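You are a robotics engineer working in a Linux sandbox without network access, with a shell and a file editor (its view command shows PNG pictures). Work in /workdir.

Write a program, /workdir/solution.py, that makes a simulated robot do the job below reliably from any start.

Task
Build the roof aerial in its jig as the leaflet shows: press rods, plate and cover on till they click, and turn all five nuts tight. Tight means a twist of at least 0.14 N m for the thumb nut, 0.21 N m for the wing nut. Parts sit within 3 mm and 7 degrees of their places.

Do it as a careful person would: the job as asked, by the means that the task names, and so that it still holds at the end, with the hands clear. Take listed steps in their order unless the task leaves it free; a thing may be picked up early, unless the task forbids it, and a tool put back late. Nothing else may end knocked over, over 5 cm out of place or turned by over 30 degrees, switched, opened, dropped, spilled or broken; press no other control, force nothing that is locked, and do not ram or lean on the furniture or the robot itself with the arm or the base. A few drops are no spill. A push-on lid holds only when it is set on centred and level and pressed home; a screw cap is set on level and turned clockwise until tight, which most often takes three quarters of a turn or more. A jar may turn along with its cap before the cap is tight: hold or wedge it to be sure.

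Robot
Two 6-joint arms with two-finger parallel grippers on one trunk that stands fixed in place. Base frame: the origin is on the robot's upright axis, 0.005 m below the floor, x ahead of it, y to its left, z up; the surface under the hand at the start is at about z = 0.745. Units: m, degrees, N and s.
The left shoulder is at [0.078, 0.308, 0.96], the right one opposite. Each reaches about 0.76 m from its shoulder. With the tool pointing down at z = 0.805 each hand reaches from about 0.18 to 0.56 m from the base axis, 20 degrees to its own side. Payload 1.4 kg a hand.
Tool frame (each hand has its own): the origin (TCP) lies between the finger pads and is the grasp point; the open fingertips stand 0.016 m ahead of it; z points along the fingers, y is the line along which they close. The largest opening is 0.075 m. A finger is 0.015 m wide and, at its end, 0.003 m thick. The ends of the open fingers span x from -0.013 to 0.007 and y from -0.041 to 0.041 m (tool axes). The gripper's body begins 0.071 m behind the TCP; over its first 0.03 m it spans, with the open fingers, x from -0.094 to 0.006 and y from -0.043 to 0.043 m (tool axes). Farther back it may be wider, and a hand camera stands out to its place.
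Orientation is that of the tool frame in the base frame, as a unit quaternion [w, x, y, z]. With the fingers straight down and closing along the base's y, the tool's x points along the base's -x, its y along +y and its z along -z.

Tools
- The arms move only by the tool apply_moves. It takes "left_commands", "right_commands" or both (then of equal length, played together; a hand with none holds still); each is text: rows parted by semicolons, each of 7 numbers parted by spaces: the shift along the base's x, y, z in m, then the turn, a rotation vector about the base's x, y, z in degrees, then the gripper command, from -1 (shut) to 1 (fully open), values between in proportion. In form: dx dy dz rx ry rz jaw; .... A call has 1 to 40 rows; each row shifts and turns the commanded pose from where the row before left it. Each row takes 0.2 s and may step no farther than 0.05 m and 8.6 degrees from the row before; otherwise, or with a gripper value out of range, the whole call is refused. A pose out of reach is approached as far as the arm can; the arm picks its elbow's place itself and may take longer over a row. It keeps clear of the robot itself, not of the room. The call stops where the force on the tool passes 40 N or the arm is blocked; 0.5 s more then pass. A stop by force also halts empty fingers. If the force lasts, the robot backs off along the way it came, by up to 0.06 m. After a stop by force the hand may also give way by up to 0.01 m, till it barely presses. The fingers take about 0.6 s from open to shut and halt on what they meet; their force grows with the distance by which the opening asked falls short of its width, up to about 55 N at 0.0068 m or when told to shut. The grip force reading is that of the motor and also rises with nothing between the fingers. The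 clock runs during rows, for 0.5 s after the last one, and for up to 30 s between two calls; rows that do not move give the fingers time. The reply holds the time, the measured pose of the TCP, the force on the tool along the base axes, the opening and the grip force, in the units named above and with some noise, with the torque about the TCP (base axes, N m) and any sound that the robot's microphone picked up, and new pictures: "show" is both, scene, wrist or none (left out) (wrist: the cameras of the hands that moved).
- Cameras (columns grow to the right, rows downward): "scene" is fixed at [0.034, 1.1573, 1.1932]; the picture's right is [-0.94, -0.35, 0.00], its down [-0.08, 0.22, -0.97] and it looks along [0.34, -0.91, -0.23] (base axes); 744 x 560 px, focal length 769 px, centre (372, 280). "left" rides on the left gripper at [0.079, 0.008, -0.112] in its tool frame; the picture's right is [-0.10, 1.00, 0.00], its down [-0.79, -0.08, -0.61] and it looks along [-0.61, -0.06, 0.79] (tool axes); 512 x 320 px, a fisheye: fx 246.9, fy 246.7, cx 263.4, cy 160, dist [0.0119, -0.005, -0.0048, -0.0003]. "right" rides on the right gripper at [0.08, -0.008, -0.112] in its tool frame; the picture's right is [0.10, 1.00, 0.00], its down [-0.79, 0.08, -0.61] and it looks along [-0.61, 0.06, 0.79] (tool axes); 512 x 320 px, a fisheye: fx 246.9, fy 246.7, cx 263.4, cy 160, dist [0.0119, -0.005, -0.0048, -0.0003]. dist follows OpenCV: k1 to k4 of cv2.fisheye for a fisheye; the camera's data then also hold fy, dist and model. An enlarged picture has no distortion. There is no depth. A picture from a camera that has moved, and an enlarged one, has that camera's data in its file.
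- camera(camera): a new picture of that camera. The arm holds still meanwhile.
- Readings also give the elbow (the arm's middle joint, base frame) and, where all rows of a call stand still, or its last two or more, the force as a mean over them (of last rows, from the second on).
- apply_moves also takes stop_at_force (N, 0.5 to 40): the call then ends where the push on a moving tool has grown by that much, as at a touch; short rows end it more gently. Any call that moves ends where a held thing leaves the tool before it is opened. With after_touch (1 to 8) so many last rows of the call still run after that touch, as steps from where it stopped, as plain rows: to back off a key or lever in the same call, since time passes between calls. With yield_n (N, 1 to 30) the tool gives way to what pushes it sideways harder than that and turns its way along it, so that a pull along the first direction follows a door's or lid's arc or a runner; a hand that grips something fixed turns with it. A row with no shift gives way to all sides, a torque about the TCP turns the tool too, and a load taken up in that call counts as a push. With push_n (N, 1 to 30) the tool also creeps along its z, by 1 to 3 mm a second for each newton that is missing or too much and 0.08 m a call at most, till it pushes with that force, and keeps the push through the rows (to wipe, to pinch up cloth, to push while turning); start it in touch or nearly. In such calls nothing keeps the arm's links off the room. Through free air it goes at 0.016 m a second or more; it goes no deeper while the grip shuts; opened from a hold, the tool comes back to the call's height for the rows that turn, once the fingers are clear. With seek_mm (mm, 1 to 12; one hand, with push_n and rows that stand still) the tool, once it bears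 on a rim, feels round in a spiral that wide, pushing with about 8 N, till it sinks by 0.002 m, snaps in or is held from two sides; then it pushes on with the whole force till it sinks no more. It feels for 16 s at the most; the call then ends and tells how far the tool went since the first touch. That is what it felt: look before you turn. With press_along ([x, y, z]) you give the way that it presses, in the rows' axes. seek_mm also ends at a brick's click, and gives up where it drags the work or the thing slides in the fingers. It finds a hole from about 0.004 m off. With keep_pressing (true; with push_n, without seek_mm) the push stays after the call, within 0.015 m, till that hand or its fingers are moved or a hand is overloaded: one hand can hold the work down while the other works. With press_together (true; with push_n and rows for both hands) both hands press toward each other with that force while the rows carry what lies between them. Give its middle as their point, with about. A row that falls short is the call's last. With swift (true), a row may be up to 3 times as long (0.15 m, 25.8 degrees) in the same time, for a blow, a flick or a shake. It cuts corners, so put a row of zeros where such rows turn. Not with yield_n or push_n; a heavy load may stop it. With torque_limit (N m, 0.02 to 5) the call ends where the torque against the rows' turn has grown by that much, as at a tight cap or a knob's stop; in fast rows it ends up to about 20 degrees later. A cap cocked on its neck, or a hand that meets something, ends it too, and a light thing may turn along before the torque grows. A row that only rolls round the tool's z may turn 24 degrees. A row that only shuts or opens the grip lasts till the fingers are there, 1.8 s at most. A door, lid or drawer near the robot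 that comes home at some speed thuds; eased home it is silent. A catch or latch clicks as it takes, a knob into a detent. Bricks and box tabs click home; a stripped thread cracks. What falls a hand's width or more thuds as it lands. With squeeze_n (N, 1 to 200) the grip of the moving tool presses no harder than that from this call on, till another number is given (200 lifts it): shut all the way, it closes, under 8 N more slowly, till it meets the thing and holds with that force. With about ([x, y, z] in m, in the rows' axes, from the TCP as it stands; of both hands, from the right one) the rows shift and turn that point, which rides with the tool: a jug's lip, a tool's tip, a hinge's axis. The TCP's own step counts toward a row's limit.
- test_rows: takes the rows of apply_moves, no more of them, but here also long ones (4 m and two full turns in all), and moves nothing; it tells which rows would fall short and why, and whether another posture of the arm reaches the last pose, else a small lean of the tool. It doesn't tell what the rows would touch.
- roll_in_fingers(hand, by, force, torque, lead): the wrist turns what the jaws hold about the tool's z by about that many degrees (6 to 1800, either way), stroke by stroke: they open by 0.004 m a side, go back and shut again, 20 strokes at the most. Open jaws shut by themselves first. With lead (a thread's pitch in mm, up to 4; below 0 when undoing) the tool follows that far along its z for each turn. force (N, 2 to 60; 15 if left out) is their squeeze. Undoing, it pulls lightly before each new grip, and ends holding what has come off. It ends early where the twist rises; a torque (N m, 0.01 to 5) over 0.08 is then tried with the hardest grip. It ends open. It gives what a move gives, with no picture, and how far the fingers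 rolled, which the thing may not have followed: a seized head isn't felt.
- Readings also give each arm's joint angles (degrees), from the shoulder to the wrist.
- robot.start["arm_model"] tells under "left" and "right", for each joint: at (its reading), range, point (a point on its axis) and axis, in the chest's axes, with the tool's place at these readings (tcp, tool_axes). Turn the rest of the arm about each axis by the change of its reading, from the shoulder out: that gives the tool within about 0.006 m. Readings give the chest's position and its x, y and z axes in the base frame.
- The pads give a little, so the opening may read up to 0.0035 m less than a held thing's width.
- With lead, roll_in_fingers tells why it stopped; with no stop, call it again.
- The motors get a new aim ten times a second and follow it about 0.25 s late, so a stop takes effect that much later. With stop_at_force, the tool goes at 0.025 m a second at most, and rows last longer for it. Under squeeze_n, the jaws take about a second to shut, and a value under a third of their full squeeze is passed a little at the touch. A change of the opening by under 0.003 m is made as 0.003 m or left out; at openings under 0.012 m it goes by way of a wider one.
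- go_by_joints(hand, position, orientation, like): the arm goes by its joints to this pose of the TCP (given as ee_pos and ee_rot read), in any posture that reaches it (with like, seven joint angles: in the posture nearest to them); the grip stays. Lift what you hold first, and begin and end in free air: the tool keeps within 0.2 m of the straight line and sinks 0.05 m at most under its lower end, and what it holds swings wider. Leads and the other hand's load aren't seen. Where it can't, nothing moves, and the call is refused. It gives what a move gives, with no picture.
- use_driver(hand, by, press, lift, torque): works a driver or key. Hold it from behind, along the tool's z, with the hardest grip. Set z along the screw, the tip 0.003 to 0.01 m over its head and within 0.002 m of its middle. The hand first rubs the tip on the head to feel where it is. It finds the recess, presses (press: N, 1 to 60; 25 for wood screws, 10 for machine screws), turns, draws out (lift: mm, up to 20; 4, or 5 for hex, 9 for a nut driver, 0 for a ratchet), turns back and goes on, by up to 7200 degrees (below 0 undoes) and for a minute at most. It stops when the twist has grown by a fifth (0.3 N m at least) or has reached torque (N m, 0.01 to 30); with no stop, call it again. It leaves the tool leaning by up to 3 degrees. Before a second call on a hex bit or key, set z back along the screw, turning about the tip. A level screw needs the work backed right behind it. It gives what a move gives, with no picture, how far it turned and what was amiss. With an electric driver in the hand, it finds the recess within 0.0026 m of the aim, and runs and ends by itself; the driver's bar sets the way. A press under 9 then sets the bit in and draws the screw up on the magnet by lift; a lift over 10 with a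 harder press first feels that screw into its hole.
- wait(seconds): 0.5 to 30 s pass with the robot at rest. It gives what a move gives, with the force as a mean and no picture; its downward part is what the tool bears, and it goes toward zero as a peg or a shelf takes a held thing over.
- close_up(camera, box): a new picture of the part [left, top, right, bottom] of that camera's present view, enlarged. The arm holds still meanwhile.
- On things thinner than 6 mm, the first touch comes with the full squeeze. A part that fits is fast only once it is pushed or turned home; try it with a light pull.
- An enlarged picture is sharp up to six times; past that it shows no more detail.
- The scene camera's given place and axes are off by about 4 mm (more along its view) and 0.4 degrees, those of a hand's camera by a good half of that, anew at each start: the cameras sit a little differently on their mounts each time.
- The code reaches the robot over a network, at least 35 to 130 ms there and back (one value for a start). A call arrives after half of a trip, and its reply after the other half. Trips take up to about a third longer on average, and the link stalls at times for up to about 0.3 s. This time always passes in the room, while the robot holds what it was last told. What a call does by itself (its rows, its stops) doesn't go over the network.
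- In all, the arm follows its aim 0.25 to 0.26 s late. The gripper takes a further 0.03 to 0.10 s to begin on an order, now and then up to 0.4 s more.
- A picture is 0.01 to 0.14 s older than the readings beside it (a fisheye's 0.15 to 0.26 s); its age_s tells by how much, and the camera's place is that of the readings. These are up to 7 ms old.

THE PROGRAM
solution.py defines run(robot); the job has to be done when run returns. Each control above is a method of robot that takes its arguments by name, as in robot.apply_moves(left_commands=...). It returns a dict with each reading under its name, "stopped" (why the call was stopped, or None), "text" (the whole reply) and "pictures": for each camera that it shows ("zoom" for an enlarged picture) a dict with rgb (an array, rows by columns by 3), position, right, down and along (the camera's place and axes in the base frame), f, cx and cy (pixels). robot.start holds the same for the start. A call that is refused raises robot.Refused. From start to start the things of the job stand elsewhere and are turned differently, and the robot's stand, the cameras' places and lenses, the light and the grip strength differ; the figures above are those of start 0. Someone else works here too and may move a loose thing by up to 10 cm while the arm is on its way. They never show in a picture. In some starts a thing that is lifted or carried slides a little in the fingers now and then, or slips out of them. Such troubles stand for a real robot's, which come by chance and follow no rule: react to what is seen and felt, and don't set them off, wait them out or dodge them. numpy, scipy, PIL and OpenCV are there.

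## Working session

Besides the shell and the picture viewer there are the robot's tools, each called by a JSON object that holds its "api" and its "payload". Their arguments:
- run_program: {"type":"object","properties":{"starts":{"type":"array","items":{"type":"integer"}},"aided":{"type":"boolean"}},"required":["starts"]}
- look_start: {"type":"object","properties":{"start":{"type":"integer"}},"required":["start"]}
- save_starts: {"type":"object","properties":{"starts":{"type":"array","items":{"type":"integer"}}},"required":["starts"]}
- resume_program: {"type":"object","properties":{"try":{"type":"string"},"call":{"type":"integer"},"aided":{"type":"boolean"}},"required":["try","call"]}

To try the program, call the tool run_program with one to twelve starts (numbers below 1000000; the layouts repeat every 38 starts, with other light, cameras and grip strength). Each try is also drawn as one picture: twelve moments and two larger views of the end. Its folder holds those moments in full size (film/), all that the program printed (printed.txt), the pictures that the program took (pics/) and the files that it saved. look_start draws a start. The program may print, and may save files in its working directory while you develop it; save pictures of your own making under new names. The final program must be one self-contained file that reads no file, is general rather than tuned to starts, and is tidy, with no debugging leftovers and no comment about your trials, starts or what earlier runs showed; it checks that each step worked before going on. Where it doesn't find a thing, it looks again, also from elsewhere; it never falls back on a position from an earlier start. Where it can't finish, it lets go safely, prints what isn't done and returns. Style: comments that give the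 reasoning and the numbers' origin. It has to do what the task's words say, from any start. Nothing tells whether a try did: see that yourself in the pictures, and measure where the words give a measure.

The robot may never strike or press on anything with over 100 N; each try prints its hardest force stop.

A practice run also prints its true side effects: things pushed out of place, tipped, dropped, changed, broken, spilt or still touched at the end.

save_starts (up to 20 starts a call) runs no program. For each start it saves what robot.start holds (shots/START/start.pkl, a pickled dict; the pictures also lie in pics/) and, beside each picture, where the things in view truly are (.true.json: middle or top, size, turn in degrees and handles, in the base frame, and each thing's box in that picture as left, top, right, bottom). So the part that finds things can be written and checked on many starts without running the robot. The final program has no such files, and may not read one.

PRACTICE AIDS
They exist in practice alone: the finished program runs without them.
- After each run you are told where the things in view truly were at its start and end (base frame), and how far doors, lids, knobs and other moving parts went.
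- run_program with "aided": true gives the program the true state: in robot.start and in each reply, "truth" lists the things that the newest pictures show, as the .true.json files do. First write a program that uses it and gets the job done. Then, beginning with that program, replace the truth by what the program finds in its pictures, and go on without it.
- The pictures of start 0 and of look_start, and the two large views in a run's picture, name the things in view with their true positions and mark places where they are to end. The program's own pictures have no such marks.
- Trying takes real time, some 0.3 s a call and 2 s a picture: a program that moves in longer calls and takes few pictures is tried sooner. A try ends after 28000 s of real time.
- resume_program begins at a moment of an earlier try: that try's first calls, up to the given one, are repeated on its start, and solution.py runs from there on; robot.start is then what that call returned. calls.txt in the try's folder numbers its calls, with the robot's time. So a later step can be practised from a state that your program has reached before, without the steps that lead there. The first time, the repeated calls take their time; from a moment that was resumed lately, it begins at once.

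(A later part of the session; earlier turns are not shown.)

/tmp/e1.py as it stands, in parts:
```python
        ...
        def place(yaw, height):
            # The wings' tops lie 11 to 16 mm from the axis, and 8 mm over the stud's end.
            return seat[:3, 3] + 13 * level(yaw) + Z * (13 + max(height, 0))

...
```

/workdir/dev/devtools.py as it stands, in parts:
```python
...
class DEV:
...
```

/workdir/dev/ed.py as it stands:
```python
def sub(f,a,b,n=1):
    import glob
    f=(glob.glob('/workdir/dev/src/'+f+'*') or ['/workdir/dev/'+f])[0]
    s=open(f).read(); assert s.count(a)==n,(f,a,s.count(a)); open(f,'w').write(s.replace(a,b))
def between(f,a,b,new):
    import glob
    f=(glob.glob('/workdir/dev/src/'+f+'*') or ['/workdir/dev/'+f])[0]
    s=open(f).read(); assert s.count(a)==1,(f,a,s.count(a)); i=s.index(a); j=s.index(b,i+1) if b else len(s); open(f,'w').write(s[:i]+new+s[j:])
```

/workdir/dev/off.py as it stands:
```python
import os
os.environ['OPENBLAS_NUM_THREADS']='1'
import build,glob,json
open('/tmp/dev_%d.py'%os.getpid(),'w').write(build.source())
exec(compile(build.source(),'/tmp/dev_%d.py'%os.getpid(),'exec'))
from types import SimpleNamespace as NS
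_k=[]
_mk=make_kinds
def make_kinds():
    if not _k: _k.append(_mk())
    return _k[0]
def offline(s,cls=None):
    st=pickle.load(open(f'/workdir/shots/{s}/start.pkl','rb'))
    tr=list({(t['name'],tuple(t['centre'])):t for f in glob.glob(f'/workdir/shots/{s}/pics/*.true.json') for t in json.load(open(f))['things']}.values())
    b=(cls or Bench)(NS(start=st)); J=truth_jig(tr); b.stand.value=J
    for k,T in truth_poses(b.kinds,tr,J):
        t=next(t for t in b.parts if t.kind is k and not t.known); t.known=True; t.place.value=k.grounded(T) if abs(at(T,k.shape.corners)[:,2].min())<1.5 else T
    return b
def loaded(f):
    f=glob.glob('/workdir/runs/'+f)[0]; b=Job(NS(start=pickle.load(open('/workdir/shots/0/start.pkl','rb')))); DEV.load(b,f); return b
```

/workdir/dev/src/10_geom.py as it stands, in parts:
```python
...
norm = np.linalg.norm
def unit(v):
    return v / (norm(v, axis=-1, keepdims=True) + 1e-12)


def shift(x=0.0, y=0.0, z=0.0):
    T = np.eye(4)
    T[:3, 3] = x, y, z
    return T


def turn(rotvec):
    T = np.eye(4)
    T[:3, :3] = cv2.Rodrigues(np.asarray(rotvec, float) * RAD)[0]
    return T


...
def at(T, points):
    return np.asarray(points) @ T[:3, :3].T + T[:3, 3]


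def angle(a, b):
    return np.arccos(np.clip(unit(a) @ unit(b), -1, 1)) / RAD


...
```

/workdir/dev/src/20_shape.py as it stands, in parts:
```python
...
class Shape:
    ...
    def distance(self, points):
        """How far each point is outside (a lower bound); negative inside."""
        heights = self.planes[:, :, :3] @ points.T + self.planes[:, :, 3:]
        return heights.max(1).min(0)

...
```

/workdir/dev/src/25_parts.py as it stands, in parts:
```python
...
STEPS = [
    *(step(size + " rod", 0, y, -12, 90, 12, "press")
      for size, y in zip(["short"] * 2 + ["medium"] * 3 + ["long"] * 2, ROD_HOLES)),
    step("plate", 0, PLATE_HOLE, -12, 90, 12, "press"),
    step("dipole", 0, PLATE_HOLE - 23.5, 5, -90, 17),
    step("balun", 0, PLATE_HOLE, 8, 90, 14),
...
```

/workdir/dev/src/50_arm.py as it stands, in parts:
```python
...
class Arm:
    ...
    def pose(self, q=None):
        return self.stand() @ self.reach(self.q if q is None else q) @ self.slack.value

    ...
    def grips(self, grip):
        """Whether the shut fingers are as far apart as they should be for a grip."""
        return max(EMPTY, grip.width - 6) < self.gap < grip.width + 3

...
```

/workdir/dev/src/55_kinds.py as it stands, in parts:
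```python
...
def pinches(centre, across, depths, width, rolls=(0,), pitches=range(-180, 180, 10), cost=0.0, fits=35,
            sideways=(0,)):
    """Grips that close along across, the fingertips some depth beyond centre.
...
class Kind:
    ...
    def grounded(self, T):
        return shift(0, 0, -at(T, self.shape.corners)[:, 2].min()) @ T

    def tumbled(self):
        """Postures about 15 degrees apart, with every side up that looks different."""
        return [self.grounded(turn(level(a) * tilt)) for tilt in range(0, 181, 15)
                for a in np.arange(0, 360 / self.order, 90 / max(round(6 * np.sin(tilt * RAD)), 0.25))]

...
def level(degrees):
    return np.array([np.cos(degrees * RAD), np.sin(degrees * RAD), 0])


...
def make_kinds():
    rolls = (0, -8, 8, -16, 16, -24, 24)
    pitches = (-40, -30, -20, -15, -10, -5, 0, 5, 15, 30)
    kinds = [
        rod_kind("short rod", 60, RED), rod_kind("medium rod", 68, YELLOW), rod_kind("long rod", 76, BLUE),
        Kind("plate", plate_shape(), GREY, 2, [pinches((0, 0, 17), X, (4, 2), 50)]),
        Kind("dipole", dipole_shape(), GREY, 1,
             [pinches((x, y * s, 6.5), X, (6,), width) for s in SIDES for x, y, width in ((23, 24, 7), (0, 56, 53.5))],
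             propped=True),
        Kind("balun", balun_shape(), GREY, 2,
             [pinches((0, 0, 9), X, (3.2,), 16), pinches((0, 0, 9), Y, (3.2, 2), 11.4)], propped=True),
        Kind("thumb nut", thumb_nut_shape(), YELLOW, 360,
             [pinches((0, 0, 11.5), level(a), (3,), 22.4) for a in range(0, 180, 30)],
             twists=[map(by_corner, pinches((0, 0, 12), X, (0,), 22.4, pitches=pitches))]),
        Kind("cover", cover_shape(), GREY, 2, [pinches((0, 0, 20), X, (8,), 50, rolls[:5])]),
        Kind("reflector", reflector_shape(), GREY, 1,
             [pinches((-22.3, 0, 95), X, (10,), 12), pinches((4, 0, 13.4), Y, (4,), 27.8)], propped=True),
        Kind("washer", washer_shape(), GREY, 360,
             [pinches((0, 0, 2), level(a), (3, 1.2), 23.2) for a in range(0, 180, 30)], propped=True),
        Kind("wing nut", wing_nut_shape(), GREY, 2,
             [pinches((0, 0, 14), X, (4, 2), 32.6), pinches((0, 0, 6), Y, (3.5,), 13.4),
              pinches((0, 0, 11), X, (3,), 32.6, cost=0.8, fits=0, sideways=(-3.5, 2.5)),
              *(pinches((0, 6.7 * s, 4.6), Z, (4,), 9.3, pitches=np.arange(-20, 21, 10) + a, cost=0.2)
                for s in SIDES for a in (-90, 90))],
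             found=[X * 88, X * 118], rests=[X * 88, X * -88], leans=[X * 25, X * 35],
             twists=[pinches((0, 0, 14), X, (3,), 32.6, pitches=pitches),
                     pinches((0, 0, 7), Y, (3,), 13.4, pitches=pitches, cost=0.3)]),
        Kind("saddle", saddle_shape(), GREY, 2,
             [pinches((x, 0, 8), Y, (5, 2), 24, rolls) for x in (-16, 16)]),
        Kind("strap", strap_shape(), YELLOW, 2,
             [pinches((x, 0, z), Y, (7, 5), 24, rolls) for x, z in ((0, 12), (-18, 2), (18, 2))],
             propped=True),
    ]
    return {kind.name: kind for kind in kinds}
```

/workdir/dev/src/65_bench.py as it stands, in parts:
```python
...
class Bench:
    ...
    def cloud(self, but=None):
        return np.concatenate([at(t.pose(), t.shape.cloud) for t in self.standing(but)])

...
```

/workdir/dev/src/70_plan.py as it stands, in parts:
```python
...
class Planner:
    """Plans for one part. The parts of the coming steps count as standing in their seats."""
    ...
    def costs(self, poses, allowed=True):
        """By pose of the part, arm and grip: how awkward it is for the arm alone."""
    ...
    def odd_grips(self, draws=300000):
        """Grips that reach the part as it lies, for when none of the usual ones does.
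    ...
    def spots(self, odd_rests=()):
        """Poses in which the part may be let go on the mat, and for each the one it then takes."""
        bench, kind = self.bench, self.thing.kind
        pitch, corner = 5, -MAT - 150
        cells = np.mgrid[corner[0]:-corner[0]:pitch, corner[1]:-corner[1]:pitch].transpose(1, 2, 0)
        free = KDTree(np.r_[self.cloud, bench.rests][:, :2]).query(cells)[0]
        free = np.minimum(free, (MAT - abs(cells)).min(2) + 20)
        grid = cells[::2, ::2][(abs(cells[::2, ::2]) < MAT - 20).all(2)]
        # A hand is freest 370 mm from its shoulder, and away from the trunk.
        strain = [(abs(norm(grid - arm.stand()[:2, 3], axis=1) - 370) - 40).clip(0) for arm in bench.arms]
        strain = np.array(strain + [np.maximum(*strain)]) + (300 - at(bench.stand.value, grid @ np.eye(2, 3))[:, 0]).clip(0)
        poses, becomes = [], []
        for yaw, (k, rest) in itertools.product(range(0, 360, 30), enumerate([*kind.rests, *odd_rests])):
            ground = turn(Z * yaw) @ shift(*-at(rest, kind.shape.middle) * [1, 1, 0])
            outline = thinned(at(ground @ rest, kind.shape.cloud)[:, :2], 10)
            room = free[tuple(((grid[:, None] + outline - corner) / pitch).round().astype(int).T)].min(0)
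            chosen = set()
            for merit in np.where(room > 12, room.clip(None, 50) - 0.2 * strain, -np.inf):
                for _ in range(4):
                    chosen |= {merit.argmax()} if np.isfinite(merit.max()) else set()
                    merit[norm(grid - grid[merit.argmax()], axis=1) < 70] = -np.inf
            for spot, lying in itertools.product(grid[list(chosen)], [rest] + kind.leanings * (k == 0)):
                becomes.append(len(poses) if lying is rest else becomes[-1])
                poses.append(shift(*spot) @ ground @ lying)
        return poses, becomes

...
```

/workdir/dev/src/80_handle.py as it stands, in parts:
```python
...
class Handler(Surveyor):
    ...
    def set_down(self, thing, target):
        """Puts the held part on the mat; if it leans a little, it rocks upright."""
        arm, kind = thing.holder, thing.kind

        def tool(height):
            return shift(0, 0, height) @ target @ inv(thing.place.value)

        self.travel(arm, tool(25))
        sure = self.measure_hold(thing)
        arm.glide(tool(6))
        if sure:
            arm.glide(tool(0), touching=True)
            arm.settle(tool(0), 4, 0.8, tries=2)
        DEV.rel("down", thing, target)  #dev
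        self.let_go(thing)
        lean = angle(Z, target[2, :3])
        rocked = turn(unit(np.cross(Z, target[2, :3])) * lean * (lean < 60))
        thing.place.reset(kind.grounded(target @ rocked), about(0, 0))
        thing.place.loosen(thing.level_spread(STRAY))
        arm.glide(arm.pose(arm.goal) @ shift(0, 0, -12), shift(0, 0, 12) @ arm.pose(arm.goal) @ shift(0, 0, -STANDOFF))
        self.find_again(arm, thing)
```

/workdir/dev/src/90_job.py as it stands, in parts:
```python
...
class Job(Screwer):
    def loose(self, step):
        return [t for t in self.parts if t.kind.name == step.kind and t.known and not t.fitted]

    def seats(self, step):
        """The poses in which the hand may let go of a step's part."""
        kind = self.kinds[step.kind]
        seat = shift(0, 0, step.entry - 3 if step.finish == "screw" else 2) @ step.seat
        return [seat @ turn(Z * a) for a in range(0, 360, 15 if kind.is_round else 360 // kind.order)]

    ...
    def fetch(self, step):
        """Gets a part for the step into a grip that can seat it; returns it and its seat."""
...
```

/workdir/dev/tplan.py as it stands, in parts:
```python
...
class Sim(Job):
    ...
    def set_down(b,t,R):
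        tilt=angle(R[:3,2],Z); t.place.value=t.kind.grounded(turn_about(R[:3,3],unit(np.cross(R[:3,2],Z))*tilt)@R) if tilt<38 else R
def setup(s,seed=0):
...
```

```bash
cd /workdir/dev; cat src/25_parts*; cat devtools.py | head -120; cat s.sh w.sh r10.py
```

```text
# ----------------------------------------------------------------------------
# The kit. Sizes are measured from close pictures of the parts. A part's origin
# is the middle of its underside. The world's axes are the jig's: x across the
# boom and away from the robot, y along it to the left, z up from the mat.
# ----------------------------------------------------------------------------

SIDES = (-1, 1)
BOOM_TOP = 46
ROD_HOLES = [279.6 - 38 * k for k in range(7)]
PLATE_HOLE = -4.1
SHORT_STUD = -142.1
LONG_STUDS = (-194.1, -262.1)
MAT = np.array([175, 468])  # the mat reaches at least this far from the jig's middle
TEAL = np.array([0.48, 0.04])  # its chroma in white light
OFF_MAT = 0.25  # half the way from that to grey

# The leaflet's steps. seat is the part's place, entry how far above that it first
# meets a stud, a rail or the boom, and finish what makes it fast.
Step = namedtuple("Step", "kind seat entry finish")


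def step(kind, x, y, height, yaw, entry, finish=None):
    return Step(kind, shift(x, y, BOOM_TOP + height) @ turn(Z * yaw), entry, finish)


STEPS = [
    *(step(size + " rod", 0, y, -12, 90, 12, "press")
      for size, y in zip(["short"] * 2 + ["medium"] * 3 + ["long"] * 2, ROD_HOLES)),
    step("plate", 0, PLATE_HOLE, -12, 90, 12, "press"),
    step("dipole", 0, PLATE_HOLE - 23.5, 5, -90, 17),
    step("balun", 0, PLATE_HOLE, 8, 90, 14),
    *(step("thumb nut", x, PLATE_HOLE, 11, 0, 11, "screw") for x in (21, -21)),
    step("cover", 0, PLATE_HOLE, 5, 90, 5.4, "press"),
    step("reflector", 0, SHORT_STUD + 22.2, -11.5, -90, 19),
    step("washer", 0, SHORT_STUD, 4, 0, 15),
    step("wing nut", 0, SHORT_STUD, 8, 0, 11, "screw"),
    step("saddle", 0, np.mean(LONG_STUDS), 0, 90, 28),
    step("strap", 0, np.mean(LONG_STUDS), 14, 90, 14),
    *(step("wing nut", 0, y, 17, 0, 11, "screw") for y in LONG_STUDS),
]


def stud(x, y, bottom, top, radius):
    return [tube((x, y, bottom), (x, y, top - 1), radius, weight=0.5),
            tube((x, y, top - 1), (x, y, top), radius, radius - 0.8, weight=0.7)]


def jig_shape():
    top = BOOM_TOP
    solids = [box(9, (-277.7, 288.6), (top - 1, top)), box(9, (-277.7, 288.6), (28, top - 1), weight=0.15),
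              box(9, (-57.2, -43.2), (top, top + 5), bevel=0.5),
              *stud(0, SHORT_STUD, top, top + 19, 3)]
    for y in LONG_STUDS:
        solids += stud(0, y, top, top + 28, 3)
    for cap in ((-281.7, -277.7), (288.6, 292.6)):
        solids.append(box(9, cap, (28, top + 0.3), bevel=0.5))
    # The boom has half a millimetre of play in the wooden stops and cradles.
    for stop in ((-293, -282), (293.3, 304.3)):
        solids.append(box(16, stop, (0, 40), bevel=0.3, weight=0.3))
    for y in (222.4, -142.2):
        solids.append(box(9.5, (y - 7, y + 7), (0, 28), weight=0.3))
        solids += [box((9.5 * s, 24 * s), (y - 7, y + 7), (0, 42), bevel=0.3, weight=0.3) for s in SIDES]
    return Shape(solids, [hole((0, y, top), 3) for y in ROD_HOLES + [PLATE_HOLE]], spacing=2)


def rod_shape(half):
    solids = [box(8, 13.8, (12, 26), bevel=1), tube((0, 0, 6), (0, 0, 12), 2.5, weight=0.3),
              tube((0, 8 - half, 19.5), (0, half - 8, 19.5), 4, weight=0.15)]
    for s in SIDES:
        solids += [box(8, (9.3 * s, 13.8 * s), (0, 12), bevel=0.5),
                   tube((0, (half - 7.7) * s, 19.5), (0, half * s, 19.5), 4.2, bevel=0.5)]
    return Shape(solids)


def plate_shape():
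    solids = [box(25, 46, (12, 17), bevel=0.7)]
    for s in SIDES:
        solids += [box((18.8 * s, 21.2 * s), 42, (17, 22.4), bevel=0.7, weight=0.4),
                   box(20, (9.3 * s, 13.8 * s), (0, 12), weight=0),
                   *stud(0, 21 * s, 17, 34, 2.5)]
    return Shape(solids)


def dipole_shape():
    solids = [tube((23, -103, 6.5), (23, 103, 6.5), 3.5, weight=0.2)]
    for s in SIDES:
        bend = [(23.2 * np.cos(a), (103 + 23.2 * np.sin(a)) * s, 6.5) for a in np.linspace(0, np.pi, 7)]
        path = bend + [(-23.5, 38 * s, 6.5)]
        solids += [tube(a, b, 3.5, weight=0.2) for a, b in zip(path, path[1:])]
        solids.append(box((-31.7, -15.3), (12 * s, 40 * s), (0, 3)))
    return Shape(solids, [hole((-23.5, 21 * s, 3), 3) for s in SIDES])


def balun_shape():
    return Shape([box(12, 31, (0, 3)), box(8, 5.7, (3, 14), bevel=2, weight=0.3)],
                 [hole((0, 21 * s, 3), 3) for s in SIDES])


def thumb_nut_shape():
    return Shape([tube((0, 0, 7), (0, 0, 16), 11.2, bevel=0.7), tube((0, 0, 0), (0, 0, 7), 7.4)],
                 [hole((0, 0, 16), 2.5)], spacing=1)


def cover_shape():
    return Shape([box(25, 46, (0, 30), bevel=0.7)])


def reflector_shape():
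    solids = [box((-34.3, 35.8), 13.9, (11.5, 15.3)), box((-28.3, -16.3), 8.5, (15.3, 111.5), bevel=0.7)]
    solids += [box((-34.3, -4.1), (9.3 * s, 13.9 * s), (0, 11.5), weight=0.3) for s in SIDES]
    solids += [tube((-22.4, -135, z), (-22.4, 135, z), 2.5, weight=0.3) for z in (36.4, 70.5, 104.6)]
    return Shape(solids, [hole((22.2, 0, 15.3), 3.6)])


def washer_shape():
    return Shape([tube((0, 0, 0), (0, 0, 4), 11.6)], [hole((0, 0, 4), 3.3)], spacing=1)


def wing_nut_shape():
    wing = [(5, 0.7), (16.3, 9.3), (16.3, 19), (11, 19), (5, 8.3)]
    solids = [Solid([(x * s, y, z) for x, z in wing for y in (-1.5, 1.5)]) for s in SIDES]
    return Shape(solids + [tube((0, 0, 0), (0, 0, 9.3), 6.7)],
                 [hole((0, 0, 9.3), 3.1, weight=1), hole((0, 0, 0), 3.1, axis=-Z, weight=1)], spacing=1)


def mirrored_profile(points):
    return [Solid([(x * s, y, z) for x, z in points for y in (-12, 12)]) for s in SIDES]


def saddle_shape():
    return Shape(mirrored_profile([(0, 0), (0, 3.5), (14, 13.7), (46, 13.7), (46, 0)]),
                 [hole((34 * s, 0, 13.7), 3.5) for s in SIDES])


def strap_shape():
    return Shape(mirrored_profile([(0, 14.5), (0, 17.5), (15.2, 3), (15.2, 0)])
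                 + mirrored_profile([(15.2, 0), (15.2, 3), (46, 3), (46, 0)]),
                 [hole((34 * s, 0, 3), 3.5) for s in SIDES])


# appended to development builds only
import os,sys,time,pickle
np.set_printoptions(suppress=True,linewidth=200,precision=1)
class DEV:
    out=sys.stdout; log=[]; meas=[]; n=0; calls=0; t=0; t0=time.time(); draw=True; fast=False; limit=1e99; dir='.'
    @staticmethod
    def say(*a): print('[%d %.0fs w%.0f]'%(DEV.calls,DEV.t,time.time()-DEV.t0),*[round(float(x),2) if isinstance(x,(float,np.floating)) else x for x in a],file=DEV.out,flush=True)
    @staticmethod
    def show(fit,tag):
        DEV.n+=1
        if not DEV.draw: return
        im=np.ascontiguousarray(fit.picture.rgb[...,::-1]).astype(np.uint8)
        for T,c in((fit.guess,(0,160,255)),(fit.T,(255,0,255))):
            f=copy.copy(fit); f.T=T
            for u in np.round(fit.picture.pixels(at(T,f.edges()[0]))).astype(int)[::2 if c[0]==0 else 1]: im[u[1]:u[1]+2,u[0]:u[0]+2]=c
        cv2.imwrite(DEV.dir+'/f%04d_%03d_%s.jpg'%(DEV.calls,DEV.n,tag.replace(' ','')),im)
    @staticmethod
    def fit(bench,arm,thing,fit,guess,surprise):
        DEV.show(fit,thing.kind.name)
        if fit.score>0.4 and not thing.holder: DEV.meas.append(dict(call=DEV.calls,side=arm.side,thing=-1 if thing is bench.jig else bench.parts.index(thing),motors=arm.motors,play=arm.play,ja=getattr(arm,'reply')[arm.side+'_joint angles'],score=fit.score,read=fit.reading(),aim=arm.aim,held=bool(arm.held)))
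        W=thing.pose(); c=shift(*(thing.shape.middle if thing is not bench.jig else (0,arm.pose()[1,3],46))); d=as_six(inv(guess.T@c)@fit.T@c)
        DEV.say('  fit',DEV.n,arm.side[0],thing.kind.name,'held' if thing.holder else '','sc',fit.score,'len',round(fit.length),'d',W[:3,:3]@d[:3],W[:3,:3]@d[3:],'sur',surprise)
    @staticmethod
    def plan(p,cost,m):
        if not m: return DEV.say('plan',p.thing.kind.name,'NONE',as_six(p.thing.pose()))
        P=p.thing.pose()
        DEV.say('plan',p.thing.kind.name,cost,m.arm.side,'final' if m.final else 'via',P[:3,3],'->',m.target[:3,3],'up %.0f %.0f'%(angle(P[:3,2],Z),angle(m.target[:3,2],Z)),'w',m.grip.width,'tip',at(m.grip.T,Z*16),'lean %.0f %.0f'%(angle((P@m.grip.T)[:3,2],-Z),angle((m.target@m.grip.T)[:3,2],-Z)))
    @staticmethod
    def blob(middle,radius,kind,fits,fit):
        if fit: DEV.show(fit,'B%02d'%(fit.score*100)+fit.kind.name)
        DEV.say(' blob',DEV.n,middle[:2].round(),round(radius),kind and kind.name,[(f.kind.name,round(float(f.score),2),round(f.length),*(f.note if f is fit else())) for f in sorted(filter(None,fits),key=lambda f:-f.score)[:3]])
    @staticmethod
    def masks(rgb,masks,clear):
        if not DEV.draw or os.path.exists('m%04d.jpg'%DEV.calls): return
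        o=np.zeros(rgb.shape,np.uint8)+60
        for (k,m),c in list(zip(masks,[(0,0,255),(0,255,255),(255,0,0),(255,255,255)]))[::-1]: o[m]=c
        o[~clear]//=4; cv2.imwrite('m%04d.jpg'%DEV.calls,np.vstack([rgb[...,::-1].astype(np.uint8),o]))
    @staticmethod
    def check(b):
        tr=list(truth_poses(b.kinds,b.robot.seen.values(),b.stand.value)) if b.robot.seen else []
        for t in b.parts:
            DEV.say('part',t.kind.name,t.known and (t.middle(),'z0 %.1f tilt %.0f yaw %.0f'%(at(t.pose(),t.shape.corners)[:,2].min(),angle(t.pose()[:3,2],Z),bearing(t.pose()[:3,1]))))
    @staticmethod
    def save(b,tag):
        S=dict(L=vars(b.fisheye),P=b.belief.P,U=[u.value for u in b.belief.unknowns],rests=b.rests,
            A=[{k:v for k,v in vars(a).items() if isinstance(v,(np.ndarray,float,int,bool))} for a in b.arms],
            T=[({k:v for k,v in vars(t).items() if k not in('kind','shape','place','holder')},t.holder and t.holder.side) for t in b.parts],
            B={k:v for k,v in vars(b).items() if isinstance(v,(np.ndarray,float,int,bool))},done=[b.parts.index(t) for t in getattr(b,'done',[])])
        pickle.dump((DEV.log,DEV.meas),open('log.pkl','wb'))
        pickle.dump(S,open('state_%s_%d.pkl'%(tag,DEV.calls),'wb'))
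    @staticmethod
    def load(b,f):
        S=pickle.load(open(f,'rb')); b.belief.P[:]=S['P']; vars(b.fisheye).update(S.get('L',{})); vars(b).update(S['B']); b.done=[b.parts[k] for k in S['done']]
        for u,v in zip(b.belief.unknowns,S['U']): u.value=v
        for a,d in zip(b.arms,S['A']): vars(a).update(d)
        for t,(d,h) in zip(b.parts,S['T']):
            vars(t).update(d)
            if h: t.holder=b.arms[h=='right']; t.holder.held=t
        DEV.calls=int(f[:-4].split('_')[-1])
class Spy:
    def __init__(s,r): s.r=r; s.start=r.start; s.Refused=r.Refused; s.log=[]; s.seen={}; s.truth=r.start.get('truth',[]); s.fix()
    def fix(s):
        if 'scene' not in s.start.get('pictures',{}):
            f='/workdir/shots/%s/start.pkl'%os.getcwd().split('start')[-1]
            old=pickle.load(open(f if os.path.exists(f) else '/workdir/shots/0/start.pkl','rb'))
            s.start={**old,**s.start,'pictures':old['pictures']}
    def __getattr__(s,n):
        def f(**k):
            if time.time()>DEV.limit or os.path.exists('/workdir/STOP'): raise RuntimeError('time limit')
            r=getattr(s.r,n)(**k); DEV.calls+=1; DEV.t=r.get('time_s',DEV.t); s.truth=r.get('truth',s.truth)
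            odd=[l for l in r['text'].split('\n') if not re.match(r'(left|right)(_| joints)|chest|time_s|stops so far',l)] if n not in('camera','close_up') else []
            odd=[l for l in odd if not l.startswith('stops so far')]
            if odd: DEV.say('  !!',n,odd)
            return r
        return f
def truth_jig(truth):
    g=lambda n:[t for t in truth if t['name']==n][0]
    bal,dip=g('balun board'),g('dipole loop'); d=np.subtract(bal['centre'],dip['centre'])
    J=turn(Z*(bearing(d)-bearing([136,582.6]))); J[:3,3]=np.multiply(dip['centre'],1000)-at(J,[0,-342.6,0]); J[2,3]=bal['foot_top_z'][0]*1000-10
    return J
NAMES={'short director rod':'short rod','medium director rod':'medium rod','long director rod':'long rod','terminal plate':'plate','terminal cover':'cover','dipole loop':'dipole','balun board':'balun','thumb nut':'thumb nut','reflector grid':'reflector','nylon washer':'washer','mast saddle':'saddle','mast strap':'strap','wing nut':'wing nut'}
def truth_poses(kinds,truth,J):
    for t in truth:
        if t['name'] in NAMES:
            k=kinds[NAMES[t['name']]]
            yield k,inv(J)@shift(*np.multiply(t['centre'],1000))@turn(Z*t['yaw'])@turn(Y*t['tilt'])@shift(*-k.shape.middle)
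def _rel(s,t,seat,a=None):
    a=a or t.holder; r=as_six(inv(shift(*seat[:3,3]))@t.pose()@inv(seat)@shift(*seat[:3,3]))
    DEV.say('    ',s,r,*(('F',a.reply[a.side+'_wrist_force'],'M',a.reply[a.side+'_ft_torque'],'gap',a.gap) if a else ()))
DEV.rel=_rel
#!/bin/bash
# s.sh RUN...: summary
for r in "$@"; do for d in /workdir/runs/$r*; do f=$d/out.txt; echo "== $(basename $d) done $(grep -c DONE $f) sinks $(grep -c ' seen ' $f) picks $(grep -c '   gap ' $f) unknown $(grep -c 'part .* False' $f) tight-swings $(grep 'swing' $f | grep -vc ' 22$')"
grep "MISHAP\|!!\|FINISHED\|Error\|GiveUp\|Refused" $f | grep -v "heard: snap'\]\|torque grew" | sed 's/  */ /g' | cut -c1-170; grep DONE $f | tr -d '[]' | awk '$(NF-2)>1.6 || $(NF)>2' ; done; done
#!/bin/bash
# w.sh RUN FROM TO [exclude]: log between calls
awk -v a=$2 -v b=$3 '{n=substr($1,2)+0} /^\[/ && n>=a && n<=b' /workdir/runs/$1/out.txt | grep -v "${4:-zzzz}" | sed 's/ M \[[^]]*\]//; s/  */ /g; s/ [0-9]*s w[0-9]*\]/]/' | cut -c1-190
def run(robot):
    DEV.out=open('out.txt','w')
    import traceback,glob
    b=Job(Spy(robot)); s=int(os.getcwd().split('start')[-1])
    C=eval(open('/workdir/dev/conf').read())
    try:
        if robot.start['time_s']>1:
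            DEV.load(b,glob.glob('/workdir/runs/'+C['state'])[0])
            for a in b.arms: a.read(robot.start)
        else:
            b.find_jig(); b.search(); DEV.check(b); DEV.save(b,'s')
        steps=[STEPS[k] for k in C['steps'][s]]
        for k in range(sum(t.fitted for t in b.parts),len(steps)):
            DEV.say('STEP',k,steps[k].kind); DEV.limit=time.time()+C.get('limit',1500)
            b.take_step(steps[k:])
            DEV.save(b,'k%d'%k)
        for a in b.arms: b.park(a)
        DEV.say('FINISHED')
    except Exception: DEV.say(traceback.format_exc()); DEV.save(b,'x')
```

```bash
cd /workdir/dev; (timeout 500 python tplan.py 18 8 > /tmp/a.txt 2>&1 &) ; timeout 500 python tplan.py 6 0 > /tmp/b.txt 2>&1; sleep 20; cat /tmp/a.txt /tmp/b.txt
```

```text
START 18 [521.  14.] 107s moves 31  []
     ba:l33/33>!(-135,192)@0 th:l36/36>(-45,392)@2 th:l27/27>!(-65,332)@3 lo:l0/50>(-126,-242) lo:r10/68>(-65,-28) wi:r17/17>(-90,-266)@6 wi:r28/35>(-145,-138)@6 wi:r39/29>(-120,-190)@6 lo:l45/45>(-98,-89) lo:l10/68>(-105,382) wi:r18/45>(-65,-408) wi:r18/45>(-65,-408)
START 8 [ 521. -102.] 57s moves 29  []
     ba:l39/39>!(-145,-98)@0 co:r20/20>(-135,112)@2 th:l40/40>(-115,32)@4 wi:r22/22>(-138,-180)@5 wi:r10/10>(-153,-293)@7 wi:r10/10>(-75,-239)@7 wi:r28/35>(-135,82) wi:r18/45>(-135,82) wi:r28/2>(-135,-179) wi:r28/35>(-135,82)
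START 6 [529. -79.] 100s moves 33  []
     me:l20/58>(-115,432) th:r0/0>(-135,-258)@3 co:r50/50>!(-75,-238)@3 me:l22/10>(-124,108) me:r10/68>(-95,42) me:l46/46>!(-108,-77) me:r10/68>(-95,42) wi:r32/32>(-145,-298)@6 wi:r34/20>(-127,67)@6 lo:l18/69>(-85,-28) wi:r21/47>(-145,12)@7 ba:l30/30>(-135,142) st:r31/31>(-105,-228)@13 wi:l28/35>(-135,52)
START 0 [ 486. -135.] 83s moves 30  []
     ba:l35/35>!(-145,52)@0 sh:l50/50>!(-136,-111) sh:r10/68>(-115,442) th:r0/0>(-85,-258)@2 me:l10/68>(-65,92) th:r1/1>(-65,-98)@5 co:r0/0>(-135,112)@5 wi:r28/25>(-145,-398)@5 wi:r2/2>(-140,-270)@7 wi:r18/35>(-135,-198)@7 wi:r28/35>(-135,132)
```

```bash
cd /workdir/dev; grep -h "balun\|thumb" /tmp/plan_18.txt | sed 's/  */ /g' | cut -c1-200 | head -30; grep -h "balun\|cover" /tmp/plan_6.txt | sed 's/  */ /g' | cut -c1-200 | head -30
```

```text
[0 0s w3] plan balun NONE [135.9 239.6 10. 0. 0. -0.2]
[0 0s w7] plan balun 7.74 left via [135.9 239.6 10. ] -> [-135. 192. 0.] up 0 0 w 11.44 tip [ 1. -0. 7.1] lean 33 33
[0 0s w7] plan balun 2.47 left final [-135. 192. 0.] -> [ 0. -4.1 56. ] up 0 0 w 11.4 tip [-0.7 0. 7.1] lean 20 20
[0 0s w7] plan thumb nut NONE [ 138.2 128.5 0. -0. -0. -127.2]
[0 0s w18] plan thumb nut 5.37 left via [138.2 128.5 0. ] -> [-45. 392. 0.] up 0 0 w 22.51 tip [-0.5 0.7 9. ] lean 36 36
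[0 0s w18] plan thumb nut 1.68 left final [-45. 392. 0.] -> [-21. -4.1 65. ] up 0 0 w 22.4 tip [-1. 0. 8.7] lean 20 20
[0 0s w19] plan thumb nut NONE [135.1 54.2 0. 0. 0. -42.2]
[0 0s w32] plan thumb nut 10.5 left via [135.1 54.2 0. ] -> [-65. 332. 0.] up 0 0 w 23.49 tip [ 5.5 -4.6 10.3] lean 27 27
[0 0s w32] plan thumb nut 1.68 left final [-65. 332. 0.] -> [-21. -4.1 65. ] up 0 0 w 22.34 tip [-0.5 0.9 8.7] lean 20 20
[0 0s w105] plan balun 2.39 left final [-135. 192. 0.] -> [ 0. -4.1 56. ] up 0 0 w 11.4 tip [-0.7 0. 7.1] lean 20 20
[0 0s w105] plan thumb nut 2.0 left final [-65. 332. 0.] -> [21. -4.1 65. ] up 0 0 w 22.4 tip [ 1.5 -0. 8.9] lean 30 30
[0 0s w105] plan thumb nut 1.99 left final [-45. 392. 0.] -> [21. -4.1 65. ] up 0 0 w 22.34 tip [-0.7 1.3 8.9] lean 30 30
[0 0s w105] plan thumb nut 1.68 left final [-65. 332. 0.] -> [-21. -4.1 65. ] up 0 0 w 22.34 tip [-0.5 0.9 8.7] lean 20 20
[0 0s w110] plan balun NONE [135.8 239.2 10. 0. 0. 0.4]
[0 0s w114] plan balun 8.26 left via [135.8 239.2 10. ] -> [-145. -98. 0.] up 0 0 w 11.42 tip [1.7 0. 8.1] lean 39 39
[0 0s w114] plan balun 1.88 right final [-145. -98. 0.] -> [ 0. -4.1 56. ] up 0 0 w 11.4 tip [-0.3 0. 7. ] lean 10 10
[0 0s w115] plan thumb nut 1.33 right final [-164.8 40.4 0. ] -> [-21. -4.1 65. ] up 0 0 w 22.34 tip [0. 0. 8.5] lean 0 0
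[0 0s w115] plan thumb nut NONE [-21.5 18.3 0. 0. 0. 24.4]
[0 0s w116] plan thumb nut 3.87 left via [-21.5 18.3 0. ] -> [-115. 32. 0.] up 0 0 w 22.34 tip [ 1.7 -1. 9.2] lean 40 40
[0 0s w116] plan thumb nut 1.32 right final [-115. 32. 0.] -> [-21. -4.1 65. ] up 0 0 w 22.34 tip [0. 0. 8.5] lean 0 0
[0 0s w155] plan balun 1.88 right final [-145. -98. 0.] -> [ 0. -4.1 56. ] up 0 0 w 11.4 tip [-0.3 0. 7. ] lean 10 10
[0 0s w155] plan thumb nut 1.6 right final [-164.8 40.4 0. ] -> [21. -4.1 65. ] up 0 0 w 22.4 tip [-1. 0. 8.7] lean 20 20
[0 0s w155] plan thumb nut 1.59 right final [-115. 32. 0.] -> [21. -4.1 65. ] up 0 0 w 22.34 tip [-0.5 0.9 8.7] lean 20 20
[0 0s w155] plan thumb nut 1.33 right final [-164.8 40.4 0. ] -> [-21. -4.1 65. ] up 0 0 w 22.34 tip [0. 0. 8.5] lean 0 0
[0 0s w6] plan balun 5.47 left via [136. 239.8 10. ] -> [-135. 22. 0.] up 0 0 w 11.4 tip [1.6 0. 6.2] lean 30 30
[0 0s w6] plan balun 5.44 left via [136. 239.8 10. ] -> [-135. 22. 0.] up 0 0 w 11.4 tip [1.6 0. 6.2] lean 30 30
[0 0s w22] plan cover NONE [129.9 67.6 0. 0. 0. -5. ]
[0 0s w29] plan cover 11.45 right via [129.9 67.6 0. ] -> [ -75. -238. 0.] up 0 0 w 53.34 tip [ 0. -25. 21.4] lean 50 50
[0 0s w29] plan cover 1.57 right final [ -75. -238. 0.] -> [ 0. -4.1 53. ] up 0 0 w 50.0 tip [ 0. 2.7 12.5] lean 20 20
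[0 0s w97] plan balun 5.55 left via [136. 239.8 10. ] -> [-135. 142. 0.] up 0 0 w 11.4 tip [1.6 0. 6.2] lean 30 30
[0 0s w97] plan balun 2.1 right final [-135. 142. 0.] -> [ 0. -4.1 56. ] up 0 0 w 11.4 tip [0.3 0. 7. ] lean 10 10
[0 0s w97] plan cover 1.57 right final [ -75. -238. 0.] -> [ 0. -4.1 53. ] up 0 0 w 50.0 tip [ 0. 2.7 12.5] lean 20 20
[0 0s w104] plan balun NONE [135.8 239.1 10. 0. 0. -0.4]
[0 0s w110] plan balun 6.28 left via [135.8 239.1 10. ] -> [-145. 52. 0.] up 0 0 w 11.49 tip [1.8 0.1 7.1] lean 35 35
[0 0s w110] plan balun 1.35 right final [-145. 52. 0.] -> [ 0. -4.1 56. ] up 0 0 w 11.4 tip [0. 0. 5.8] lean 0 0
[0 0s w173] plan cover NONE [-114.3 -7.1 0. -0. -0. -96.4]
[0 0s w173] plan cover 2.25 right via [-114.3 -7.1 0. ] -> [-135. 112. 0.] up 0 0 w 50.0 tip [ 0. 0. 12.] lean 0 0
[0 0s w173] plan cover 1.22 right final [-135. 112. 0.] -> [ 0. -4.1 53. ] up 0 0 w 50.0 tip [ 0. 1.4 12.1] lean 10 10
[0 0s w183] plan balun 1.35 right final [-145. 52. 0.] -> [ 0. -4.1 56. ] up 0 0 w 11.4 tip [0. 0. 5.8] lean 0 0
[0 0s w183] plan cover 1.22 right final [-135. 112. 0.] -> [ 0. -4.1 53. ] up 0 0 w 50.0 tip [ 0. 1.4 12.1] lean 10 10
```

```bash
cd /workdir/dev; cat > e.py <<'E'
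from ed import *
sub('55','''[pinches((0, 0, 17), X, (4, 2), 50)]),''','''[pinches((0, 0, 17), X, (4, 2), 50)],
             rests=[Y * 90, Y * -90], leans=[Y * 35]),''')
sub('55','''((23, 24, 7), (0, 56, 53.5))],
             propped=True),''','''((23, 24, 7), (0, 56, 53.5))],
             leans=[Y * 55], propped=True),''')
sub('55','''pinches((0, 0, 9), Y, (3.2, 2), 11.4)], propped=True),''','''pinches((0, 0, 9), Y, (3.2, 2), 11.4)],
             leans=[Y * 50], propped=True),''')
sub('55','''22.4) for a in range(0, 180, 30)],
             twists''','''22.4) for a in range(0, 180, 30)],
             rests=[X * 75], leans=[X * 20],
             twists''')
sub('55','''50, rolls[:5])]),''','''50, rolls[:5])],
             rests=[X * 90, X * -90], leans=[X * 35]),''')
sub('55','''27.8)], propped=True),''','''27.8)],
             rests=[Y * -90], propped=True),''')
sub('55','''24, rolls) for x in (-16, 16)]),''','''24, rolls) for x in (-16, 16)],
             rests=[X * 90, X * -90], leans=[X * 45, Y * 55]),''')
sub('55','''((0, 12), (-18, 2), (18, 2))],
             propped=True),''','''((0, 12), (-18, 2), (18, 2))],
             rests=[X * 90, X * -90], leans=[X * 45, Y * 55], propped=True),''')
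E
python e.py; cat > t59.py <<'E'
from tplan import *
from scipy.spatial import ConvexHull
def stable(kind):
    rng=np.random.default_rng(0); lo,hi=kind.shape.corners.min(0),kind.shape.corners.max(0)
    p=rng.uniform(lo,hi,(60000,3)); com=p[kind.shape.distance(p)<=0].mean(0)
    H=ConvexHull(kind.shape.corners); out=[]
    for e in np.unique(H.equations.round(3),axis=0):
        n=e[:3]; q=com-n*(com@n+e[3])
        if (H.equations[:,:3]@q+H.equations[:,3]).max()<0.05:
            ax=np.cross(n,-Z); ax=unit(ax) if norm(ax)>1e-6 else X
            T=kind.grounded(turn(ax*angle(n,-Z)))
            if all(min(angle(at(turn(Z*a),n),m) for a in np.arange(0,360,360/kind.order))>20 for m,_ in out): out.append((n,T))
    return out
if __name__=='__main__':
  s=int(sys.argv[1]); DEV.out=open('/tmp/plan_f%d.txt'%s,'w')
  for i in map(int,sys.argv[2:]):
    st=STEPS[i]
    for n,T in stable(make_kinds()[st.kind]):
        if n[2]<-0.95: continue
        b=setup(s)
        for j,u in enumerate(STEPS[:i]): t=b.loose(u)[0]; t.place.value=u.seat; t.fitted=True
        t=b.loose(st)[0]
        for o in b.loose(st)[1:]: o.known=False
        rng=np.random.default_rng(1)
        while True:
            P=shift(rng.uniform(-140,-60),rng.uniform(-250,150),0)@turn(Z*rng.uniform(0,360))@T
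            if KDTree(b.cloud(but=t)[:,:2]).query(at(P,t.shape.cloud)[:,:2])[0].min()>5: break
        t.place.value=P; t0=time.time()
        try: b.fetch(st); r='ok'
        except (GiveUp,Mishap) as e: r=str(e)
        print(st.kind,'down',n.round(2).tolist(),r,' '.join(b.moves),'%.0fs'%(time.time()-t0),flush=True)
E
sed -i 's/if tilt<38 else R/if tilt<60 else R/' tplan.py
(timeout 570 python t59.py 9 7 8 9 10 > /tmp/a.txt 2>&1 &) ; timeout 570 python t59.py 9 12 13 14 16 17 > /tmp/b.txt 2>&1; cat /tmp/a.txt /tmp/b.txt
```

```text
plate down [-1.0, -0.0, -0.0] ok pl:r6/52>!(-135,72) pl:l10/10 9s
plate down [-0.92, 0.0, -0.38] ok pl:l22/18>!(-105,-48) pl:l10/10 9s
plate down [-0.51, 0.0, 0.86] no grip reaches the plate  27s
plate down [0.0, -1.0, 0.0] ok pl:r0/0>(-84,-255) pl:l50/40>(55,392) pl:l10/10 9s
plate down [0.0, -0.0, 1.0] no grip reaches the plate  9s
dipole down [0.0, 0.0, 1.0] no grip reaches the dipole  25s
balun down [-0.94, -0.0, 0.34] ok ba:l27/35>!(5,392) ba:l10/10 10s
balun down [0.0, 0.0, 1.0] no grip reaches the balun  5s
thumb nut down [-0.99, -0.11, -0.0] ok th:r35/49>!(-68,-232) th:l45/30 15s
thumb nut down [-0.88, -0.1, -0.48] ok th:l32/30 0s
thumb nut down [-0.0, -0.0, 1.0] no grip reaches the thumb nut  19s
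cover down [-1.0, -0.0, -0.0] ok co:r41/49>!(-122,-100) co:l20/35>(45,392) co:l10/10 8s
cover down [0.0, -1.0, 0.0] ok co:l30/25>(45,392) co:l10/10 1s
cover down [-0.0, -0.0, 1.0] ok co:r40/50>(-122,-225) co:r30/25>(-135,82) co:l10/10 9s
reflector down [-1.0, -0.0, 0.06] ok re:r4/0>(43,-310) re:r60/30 0s
reflector down [0.0, -0.0, 1.0] ok re:l0/0>(-55,331) re:l30/60>(-63,-320) re:r0/0>(43,-310) re:r60/30 10s
reflector down [0.88, -0.0, 0.48] no grip reaches the reflector  8s
washer down [-0.99, -0.11, -0.0] no grip reaches the washer  10s
washer down [-0.0, -0.0, 1.0] no grip reaches the washer  41s
saddle down [-1.0, -0.0, -0.0] ok sa:r60/30 0s
saddle down [-0.0, -1.0, 0.0] ok sa:l9/43>!(-115,-198) sa:r0/0 11s
saddle down [0.0, 0.0, 1.0] no grip reaches the saddle  18s
strap down [-0.3, 0.0, 0.95] ok st:l8/8>(-134,155) st:r52/55>(5,-388) st:r0/0 12s
strap down [0.0, -1.0, -0.0] ok st:l18/27>!(-85,-198) st:r10/10 12s
```

```bash
cd /workdir/dev; cat > e.py <<'E'
from ed import *
sub('55','''rests=[Y * 90, Y * -90], leans=[Y * 35]),''','''leans=[Y * 35, X * 70]),''')
sub('55','''leans=[Y * 55], propped=True),''','''leans=[Y * 55, Y * 72], propped=True),''')
sub('55','''leans=[Y * 50], propped=True),''','''leans=[Y * 50, X * 70], propped=True),''')
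sub('55','''rests=[X * 75], leans=[X * 20],''','''rests=[level(a) * 90 for a in range(0, 360, 30)], leans=[level(a) * 20 for a in range(0, 180, 30)],''')
sub('55','''leans=[X * 45, Y * 55]''','''leans=[X * 45, Y * 70]''',2)
sub('55','''27.8)],
             rests=[Y * -90], propped=True),''','''27.8)], propped=True),''')
sub('55','''for tilt in range(0, 181, 15)
''','''for tilt in range(0, 61 if self.name == "washer" else 181, 15)
''')
sub('80','(lean < 60)','(lean < 80)')
sub('70','''        poses, becomes = [], []
        for yaw, (k, rest) in itertools.product(range(0, 360, 30), enumerate([*kind.rests, *odd_rests])):''','''        poses, becomes = [], []
        rests = kind.rests if self.thing.holder or self.thing.pose()[2, 2] < 0.9 else kind.rests[:1]
        for yaw, (k, rest) in itertools.product(range(0, 360, 30), enumerate([*rests, *odd_rests])):''')
sub('tplan.py','tilt<60','tilt<80')
sub('t59.py','if n[2]<-0.95: continue','if n[2]<float(os.environ.get("LO",-0.95)): continue')
E
python e.py; export LO=0.5
(timeout 570 python t59.py 9 7 8 9 > /tmp/a.txt 2>&1 &) ; timeout 570 python t59.py 9 10 12 16 17 > /tmp/b.txt 2>&1; sleep 15; cat /tmp/a.txt /tmp/b.txt
```

```text
plate down [-0.51, 0.0, 0.86] ok pl:r33/84>!(-135,22) pl:l10/10 26s
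plate down [0.0, -0.0, 1.0] ok pl:l38/72>!(-65,402) pl:l10/10 8s
dipole down [0.0, 0.0, 1.0] no grip reaches the dipole  24s
balun down [0.0, 0.0, 1.0] no grip reaches the balun  5s
thumb nut down [-0.0, -0.0, 1.0] no grip reaches the thumb nut  22s
cover down [-0.0, -0.0, 1.0] ok co:r40/50>(-122,-225) co:r30/25>(-135,82) co:l10/10 8s
saddle down [0.0, 0.0, 1.0] no grip reaches the saddle  17s
strap down [-0.3, 0.0, 0.95] ok st:l8/8>(-134,85) st:r42/50>(5,-388) st:r0/0 12s
```

```bash
cd /workdir/dev; cat > t60.py <<'E'
from t59 import *
s=9; i=int(sys.argv[1]); st=STEPS[i]; DEV.out=sys.stdout
b=setup(s)
for j,u in enumerate(STEPS[:i]): t=b.loose(u)[0]; t.place.value=u.seat; t.fitted=True
t=b.loose(st)[0]
t.place.value=shift(-100,-250,0)@t.kind.grounded(turn(X*180))
print(KDTree(b.cloud(but=t)[:,:2]).query(at(t.pose(),t.shape.cloud)[:,:2])[0].min())
p=Planner(b,t,b.seats(st)); n0=len(p.grips); p.grips+=Planner(b,t).odd_grips()
c=p.costs([t.pose()])[0].reshape(2,-1)
sp,be=p.spots(); C=p.costs(sp)
tilt=np.array([round(angle(P[:3,2],Z)) for P in sp])
for k in np.flatnonzero(np.isfinite(c).any(0))[::3]:
    g=p.grips[k]; T=t.pose()@g.T
    print(k>=n0,'w %.1f cost %.1f'%(g.width,g.cost),'tip',at(g.T,Z*16),'lean %.0f'%(angle(T[:3,2],-Z)*np.sign(-T[2,0])),[ (int(a),int(np.isfinite(C[tilt==a][:,[k,k+len(p.grips)]]).sum())) for a in np.unique(tilt)])
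E
python t60.py 10 | tail -50
```

```text
True w 22.5 cost 5.5 tip [1.6 5.7 9.2] lean 45 [(0, 0), (20, 0), (90, 0)]
True w 22.2 cost 5.5 tip [-0.  -0.2  9. ] lean 29 [(0, 0), (20, 0), (90, 0)]
True w 21.6 cost 5.6 tip [4.7 8.9 9.5] lean 40 [(0, 0), (20, 0), (90, 0)]
True w 19.8 cost 5.7 tip [-5.5  4.6  6.4] lean -22 [(0, 0), (20, 0), (90, 0)]
True w 22.5 cost 5.7 tip [0.6 1.9 9.3] lean 47 [(0, 0), (20, 0), (90, 0)]
True w 19.4 cost 5.8 tip [-1.2 -0.1  5.1] lean 30 [(0, 0), (20, 0), (90, 0)]
True w 22.1 cost 5.9 tip [6.7 5.  9.3] lean 39 [(0, 0), (20, 0), (90, 0)]
True w 22.2 cost 5.9 tip [-0.3  7.2  8.4] lean 42 [(0, 0), (20, 0), (90, 0)]
True w 20.7 cost 6.1 tip [ 9.2 -1.4  7. ] lean -38 [(0, 0), (20, 0), (90, 0)]
True w 22.1 cost 6.3 tip [1.  6.5 8.1] lean 34 [(0, 0), (20, 0), (90, 0)]
True w 19.8 cost 7.4 tip [-1.4  2.6  5.8] lean 41 [(0, 0), (20, 0), (90, 0)]
True w 19.6 cost 8.6 tip [0.7 4.3 6.6] lean 46 [(0, 0), (20, 0), (90, 0)]
True w 22.4 cost 0.3 tip [ 0.   1.  14.1] lean 4 [(0, 0), (20, 0), (90, 0)]
True w 22.4 cost 0.3 tip [ 1.6  0.4 13.7] lean 14 [(0, 0), (20, 0), (90, 0)]
True w 22.3 cost 0.3 tip [ 0.5  0.  14.1] lean -3 [(0, 0), (20, 0), (90, 0)]
True w 22.3 cost 0.3 tip [ 1.6 -0.2 13.8] lean 14 [(0, 0), (20, 0), (90, 0)]
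True w 22.3 cost 0.3 tip [-0.9  0.9 15.1] lean -6 [(0, 0), (20, 0), (90, 0)]
True w 22.3 cost 0.3 tip [-0.1 -0.2 14.2] lean 14 [(0, 0), (20, 0), (90, 0)]
True w 22.3 cost 0.3 tip [-0.  -0.  13.6] lean -14 [(0, 0), (20, 0), (90, 0)]
True w 22.4 cost 0.3 tip [ 0.2 -0.2 14. ] lean 14 [(0, 0), (20, 0), (90, 0)]
True w 22.3 cost 0.3 tip [-0.2 -0.1 14.6] lean 10 [(0, 0), (20, 0), (90, 0)]
True w 22.3 cost 0.3 tip [ 0.1  0.2 14.6] lean 9 [(0, 0), (20, 0), (90, 0)]
True w 22.3 cost 0.3 tip [ 0.2 -1.3 14.4] lean 13 [(0, 0), (20, 0), (90, 0)]
True w 22.4 cost 0.3 tip [-0.  -1.  14.2] lean -8 [(0, 0), (20, 0), (90, 0)]
True w 22.3 cost 0.3 tip [-0.  -0.1 13.7] lean -11 [(0, 0), (20, 0), (90, 0)]
True w 22.4 cost 0.3 tip [ 0.1 -1.  14.9] lean -1 [(0, 0), (20, 0), (90, 0)]
True w 22.4 cost 0.3 tip [-0.4  1.7 13.7] lean -23 [(0, 0), (20, 0), (90, 0)]
True w 22.3 cost 0.3 tip [-0.7 -0.6 15.1] lean -2 [(0, 0), (20, 0), (90, 0)]
True w 22.4 cost 0.4 tip [-0.   0.3 15.2] lean 4 [(0, 0), (20, 0), (90, 0)]
True w 22.3 cost 0.4 tip [ 0.4 -0.2 13.7] lean 15 [(0, 0), (20, 0), (90, 0)]
True w 22.3 cost 0.4 tip [-0.2 -0.2 15.1] lean -5 [(0, 0), (20, 0), (90, 0)]
True w 22.3 cost 3.1 tip [ 0.6  0.6 13. ] lean -2 [(0, 0), (20, 0), (90, 0)]
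True w 22.5 cost 3.1 tip [-0.6 -0.2 12.6] lean 4 [(0, 0), (20, 0), (90, 0)]
True w 22.6 cost 3.1 tip [ 0.4 -2.8 12.4] lean 21 [(0, 0), (20, 0), (90, 0)]
True w 22.3 cost 3.1 tip [-0.7 -2.2 12.2] lean 9 [(0, 0), (20, 0), (90, 0)]
True w 22.6 cost 3.2 tip [-0.1 -0.6 12.3] lean -10 [(0, 0), (20, 0), (90, 0)]
True w 22.4 cost 3.2 tip [ 0.5  2.4 13.1] lean -21 [(0, 0), (20, 0), (90, 0)]
True w 22.6 cost 3.2 tip [-1.4  3.1 14.2] lean -4 [(0, 0), (20, 0), (90, 0)]
True w 22.4 cost 3.2 tip [-1.8  1.3 12.2] lean 7 [(0, 0), (20, 0), (90, 0)]
True w 22.5 cost 3.2 tip [ 3.   3.6 11. ] lean 30 [(0, 0), (20, 0), (90, 0)]
True w 22.4 cost 3.3 tip [ 1.  -5.  12.1] lean -27 [(0, 0), (20, 0), (90, 0)]
True w 22.6 cost 3.3 tip [-2.3 -2.7 12.7] lean -9 [(0, 0), (20, 0), (90, 0)]
True w 22.4 cost 3.3 tip [ 5.8  8.4 11.4] lean -35 [(0, 0), (20, 0), (90, 0)]
True w 22.3 cost 3.3 tip [ 1.6 -4.2 12.7] lean 8 [(0, 0), (20, 0), (90, 0)]
True w 22.5 cost 3.3 tip [ 1.   0.7 11.7] lean 5 [(0, 0), (20, 0), (90, 0)]
True w 22.3 cost 3.3 tip [-5.1  0.6 14.4] lean 1 [(0, 0), (20, 0), (90, 0)]
True w 22.5 cost 3.4 tip [  0.5 -11.9  12.5] lean -32 [(0, 0), (20, 0), (90, 0)]
True w 22.5 cost 3.4 tip [-0.  -0.7 12.1] lean -12 [(0, 0), (20, 0), (90, 0)]
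True w 22.7 cost 3.4 tip [-0.4  4.6 14.7] lean -4 [(0, 0), (20, 0), (90, 0)]
True w 22.5 cost 3.5 tip [-2.7  9.3 14. ] lean -16 [(0, 0), (20, 0), (90, 0)]
```

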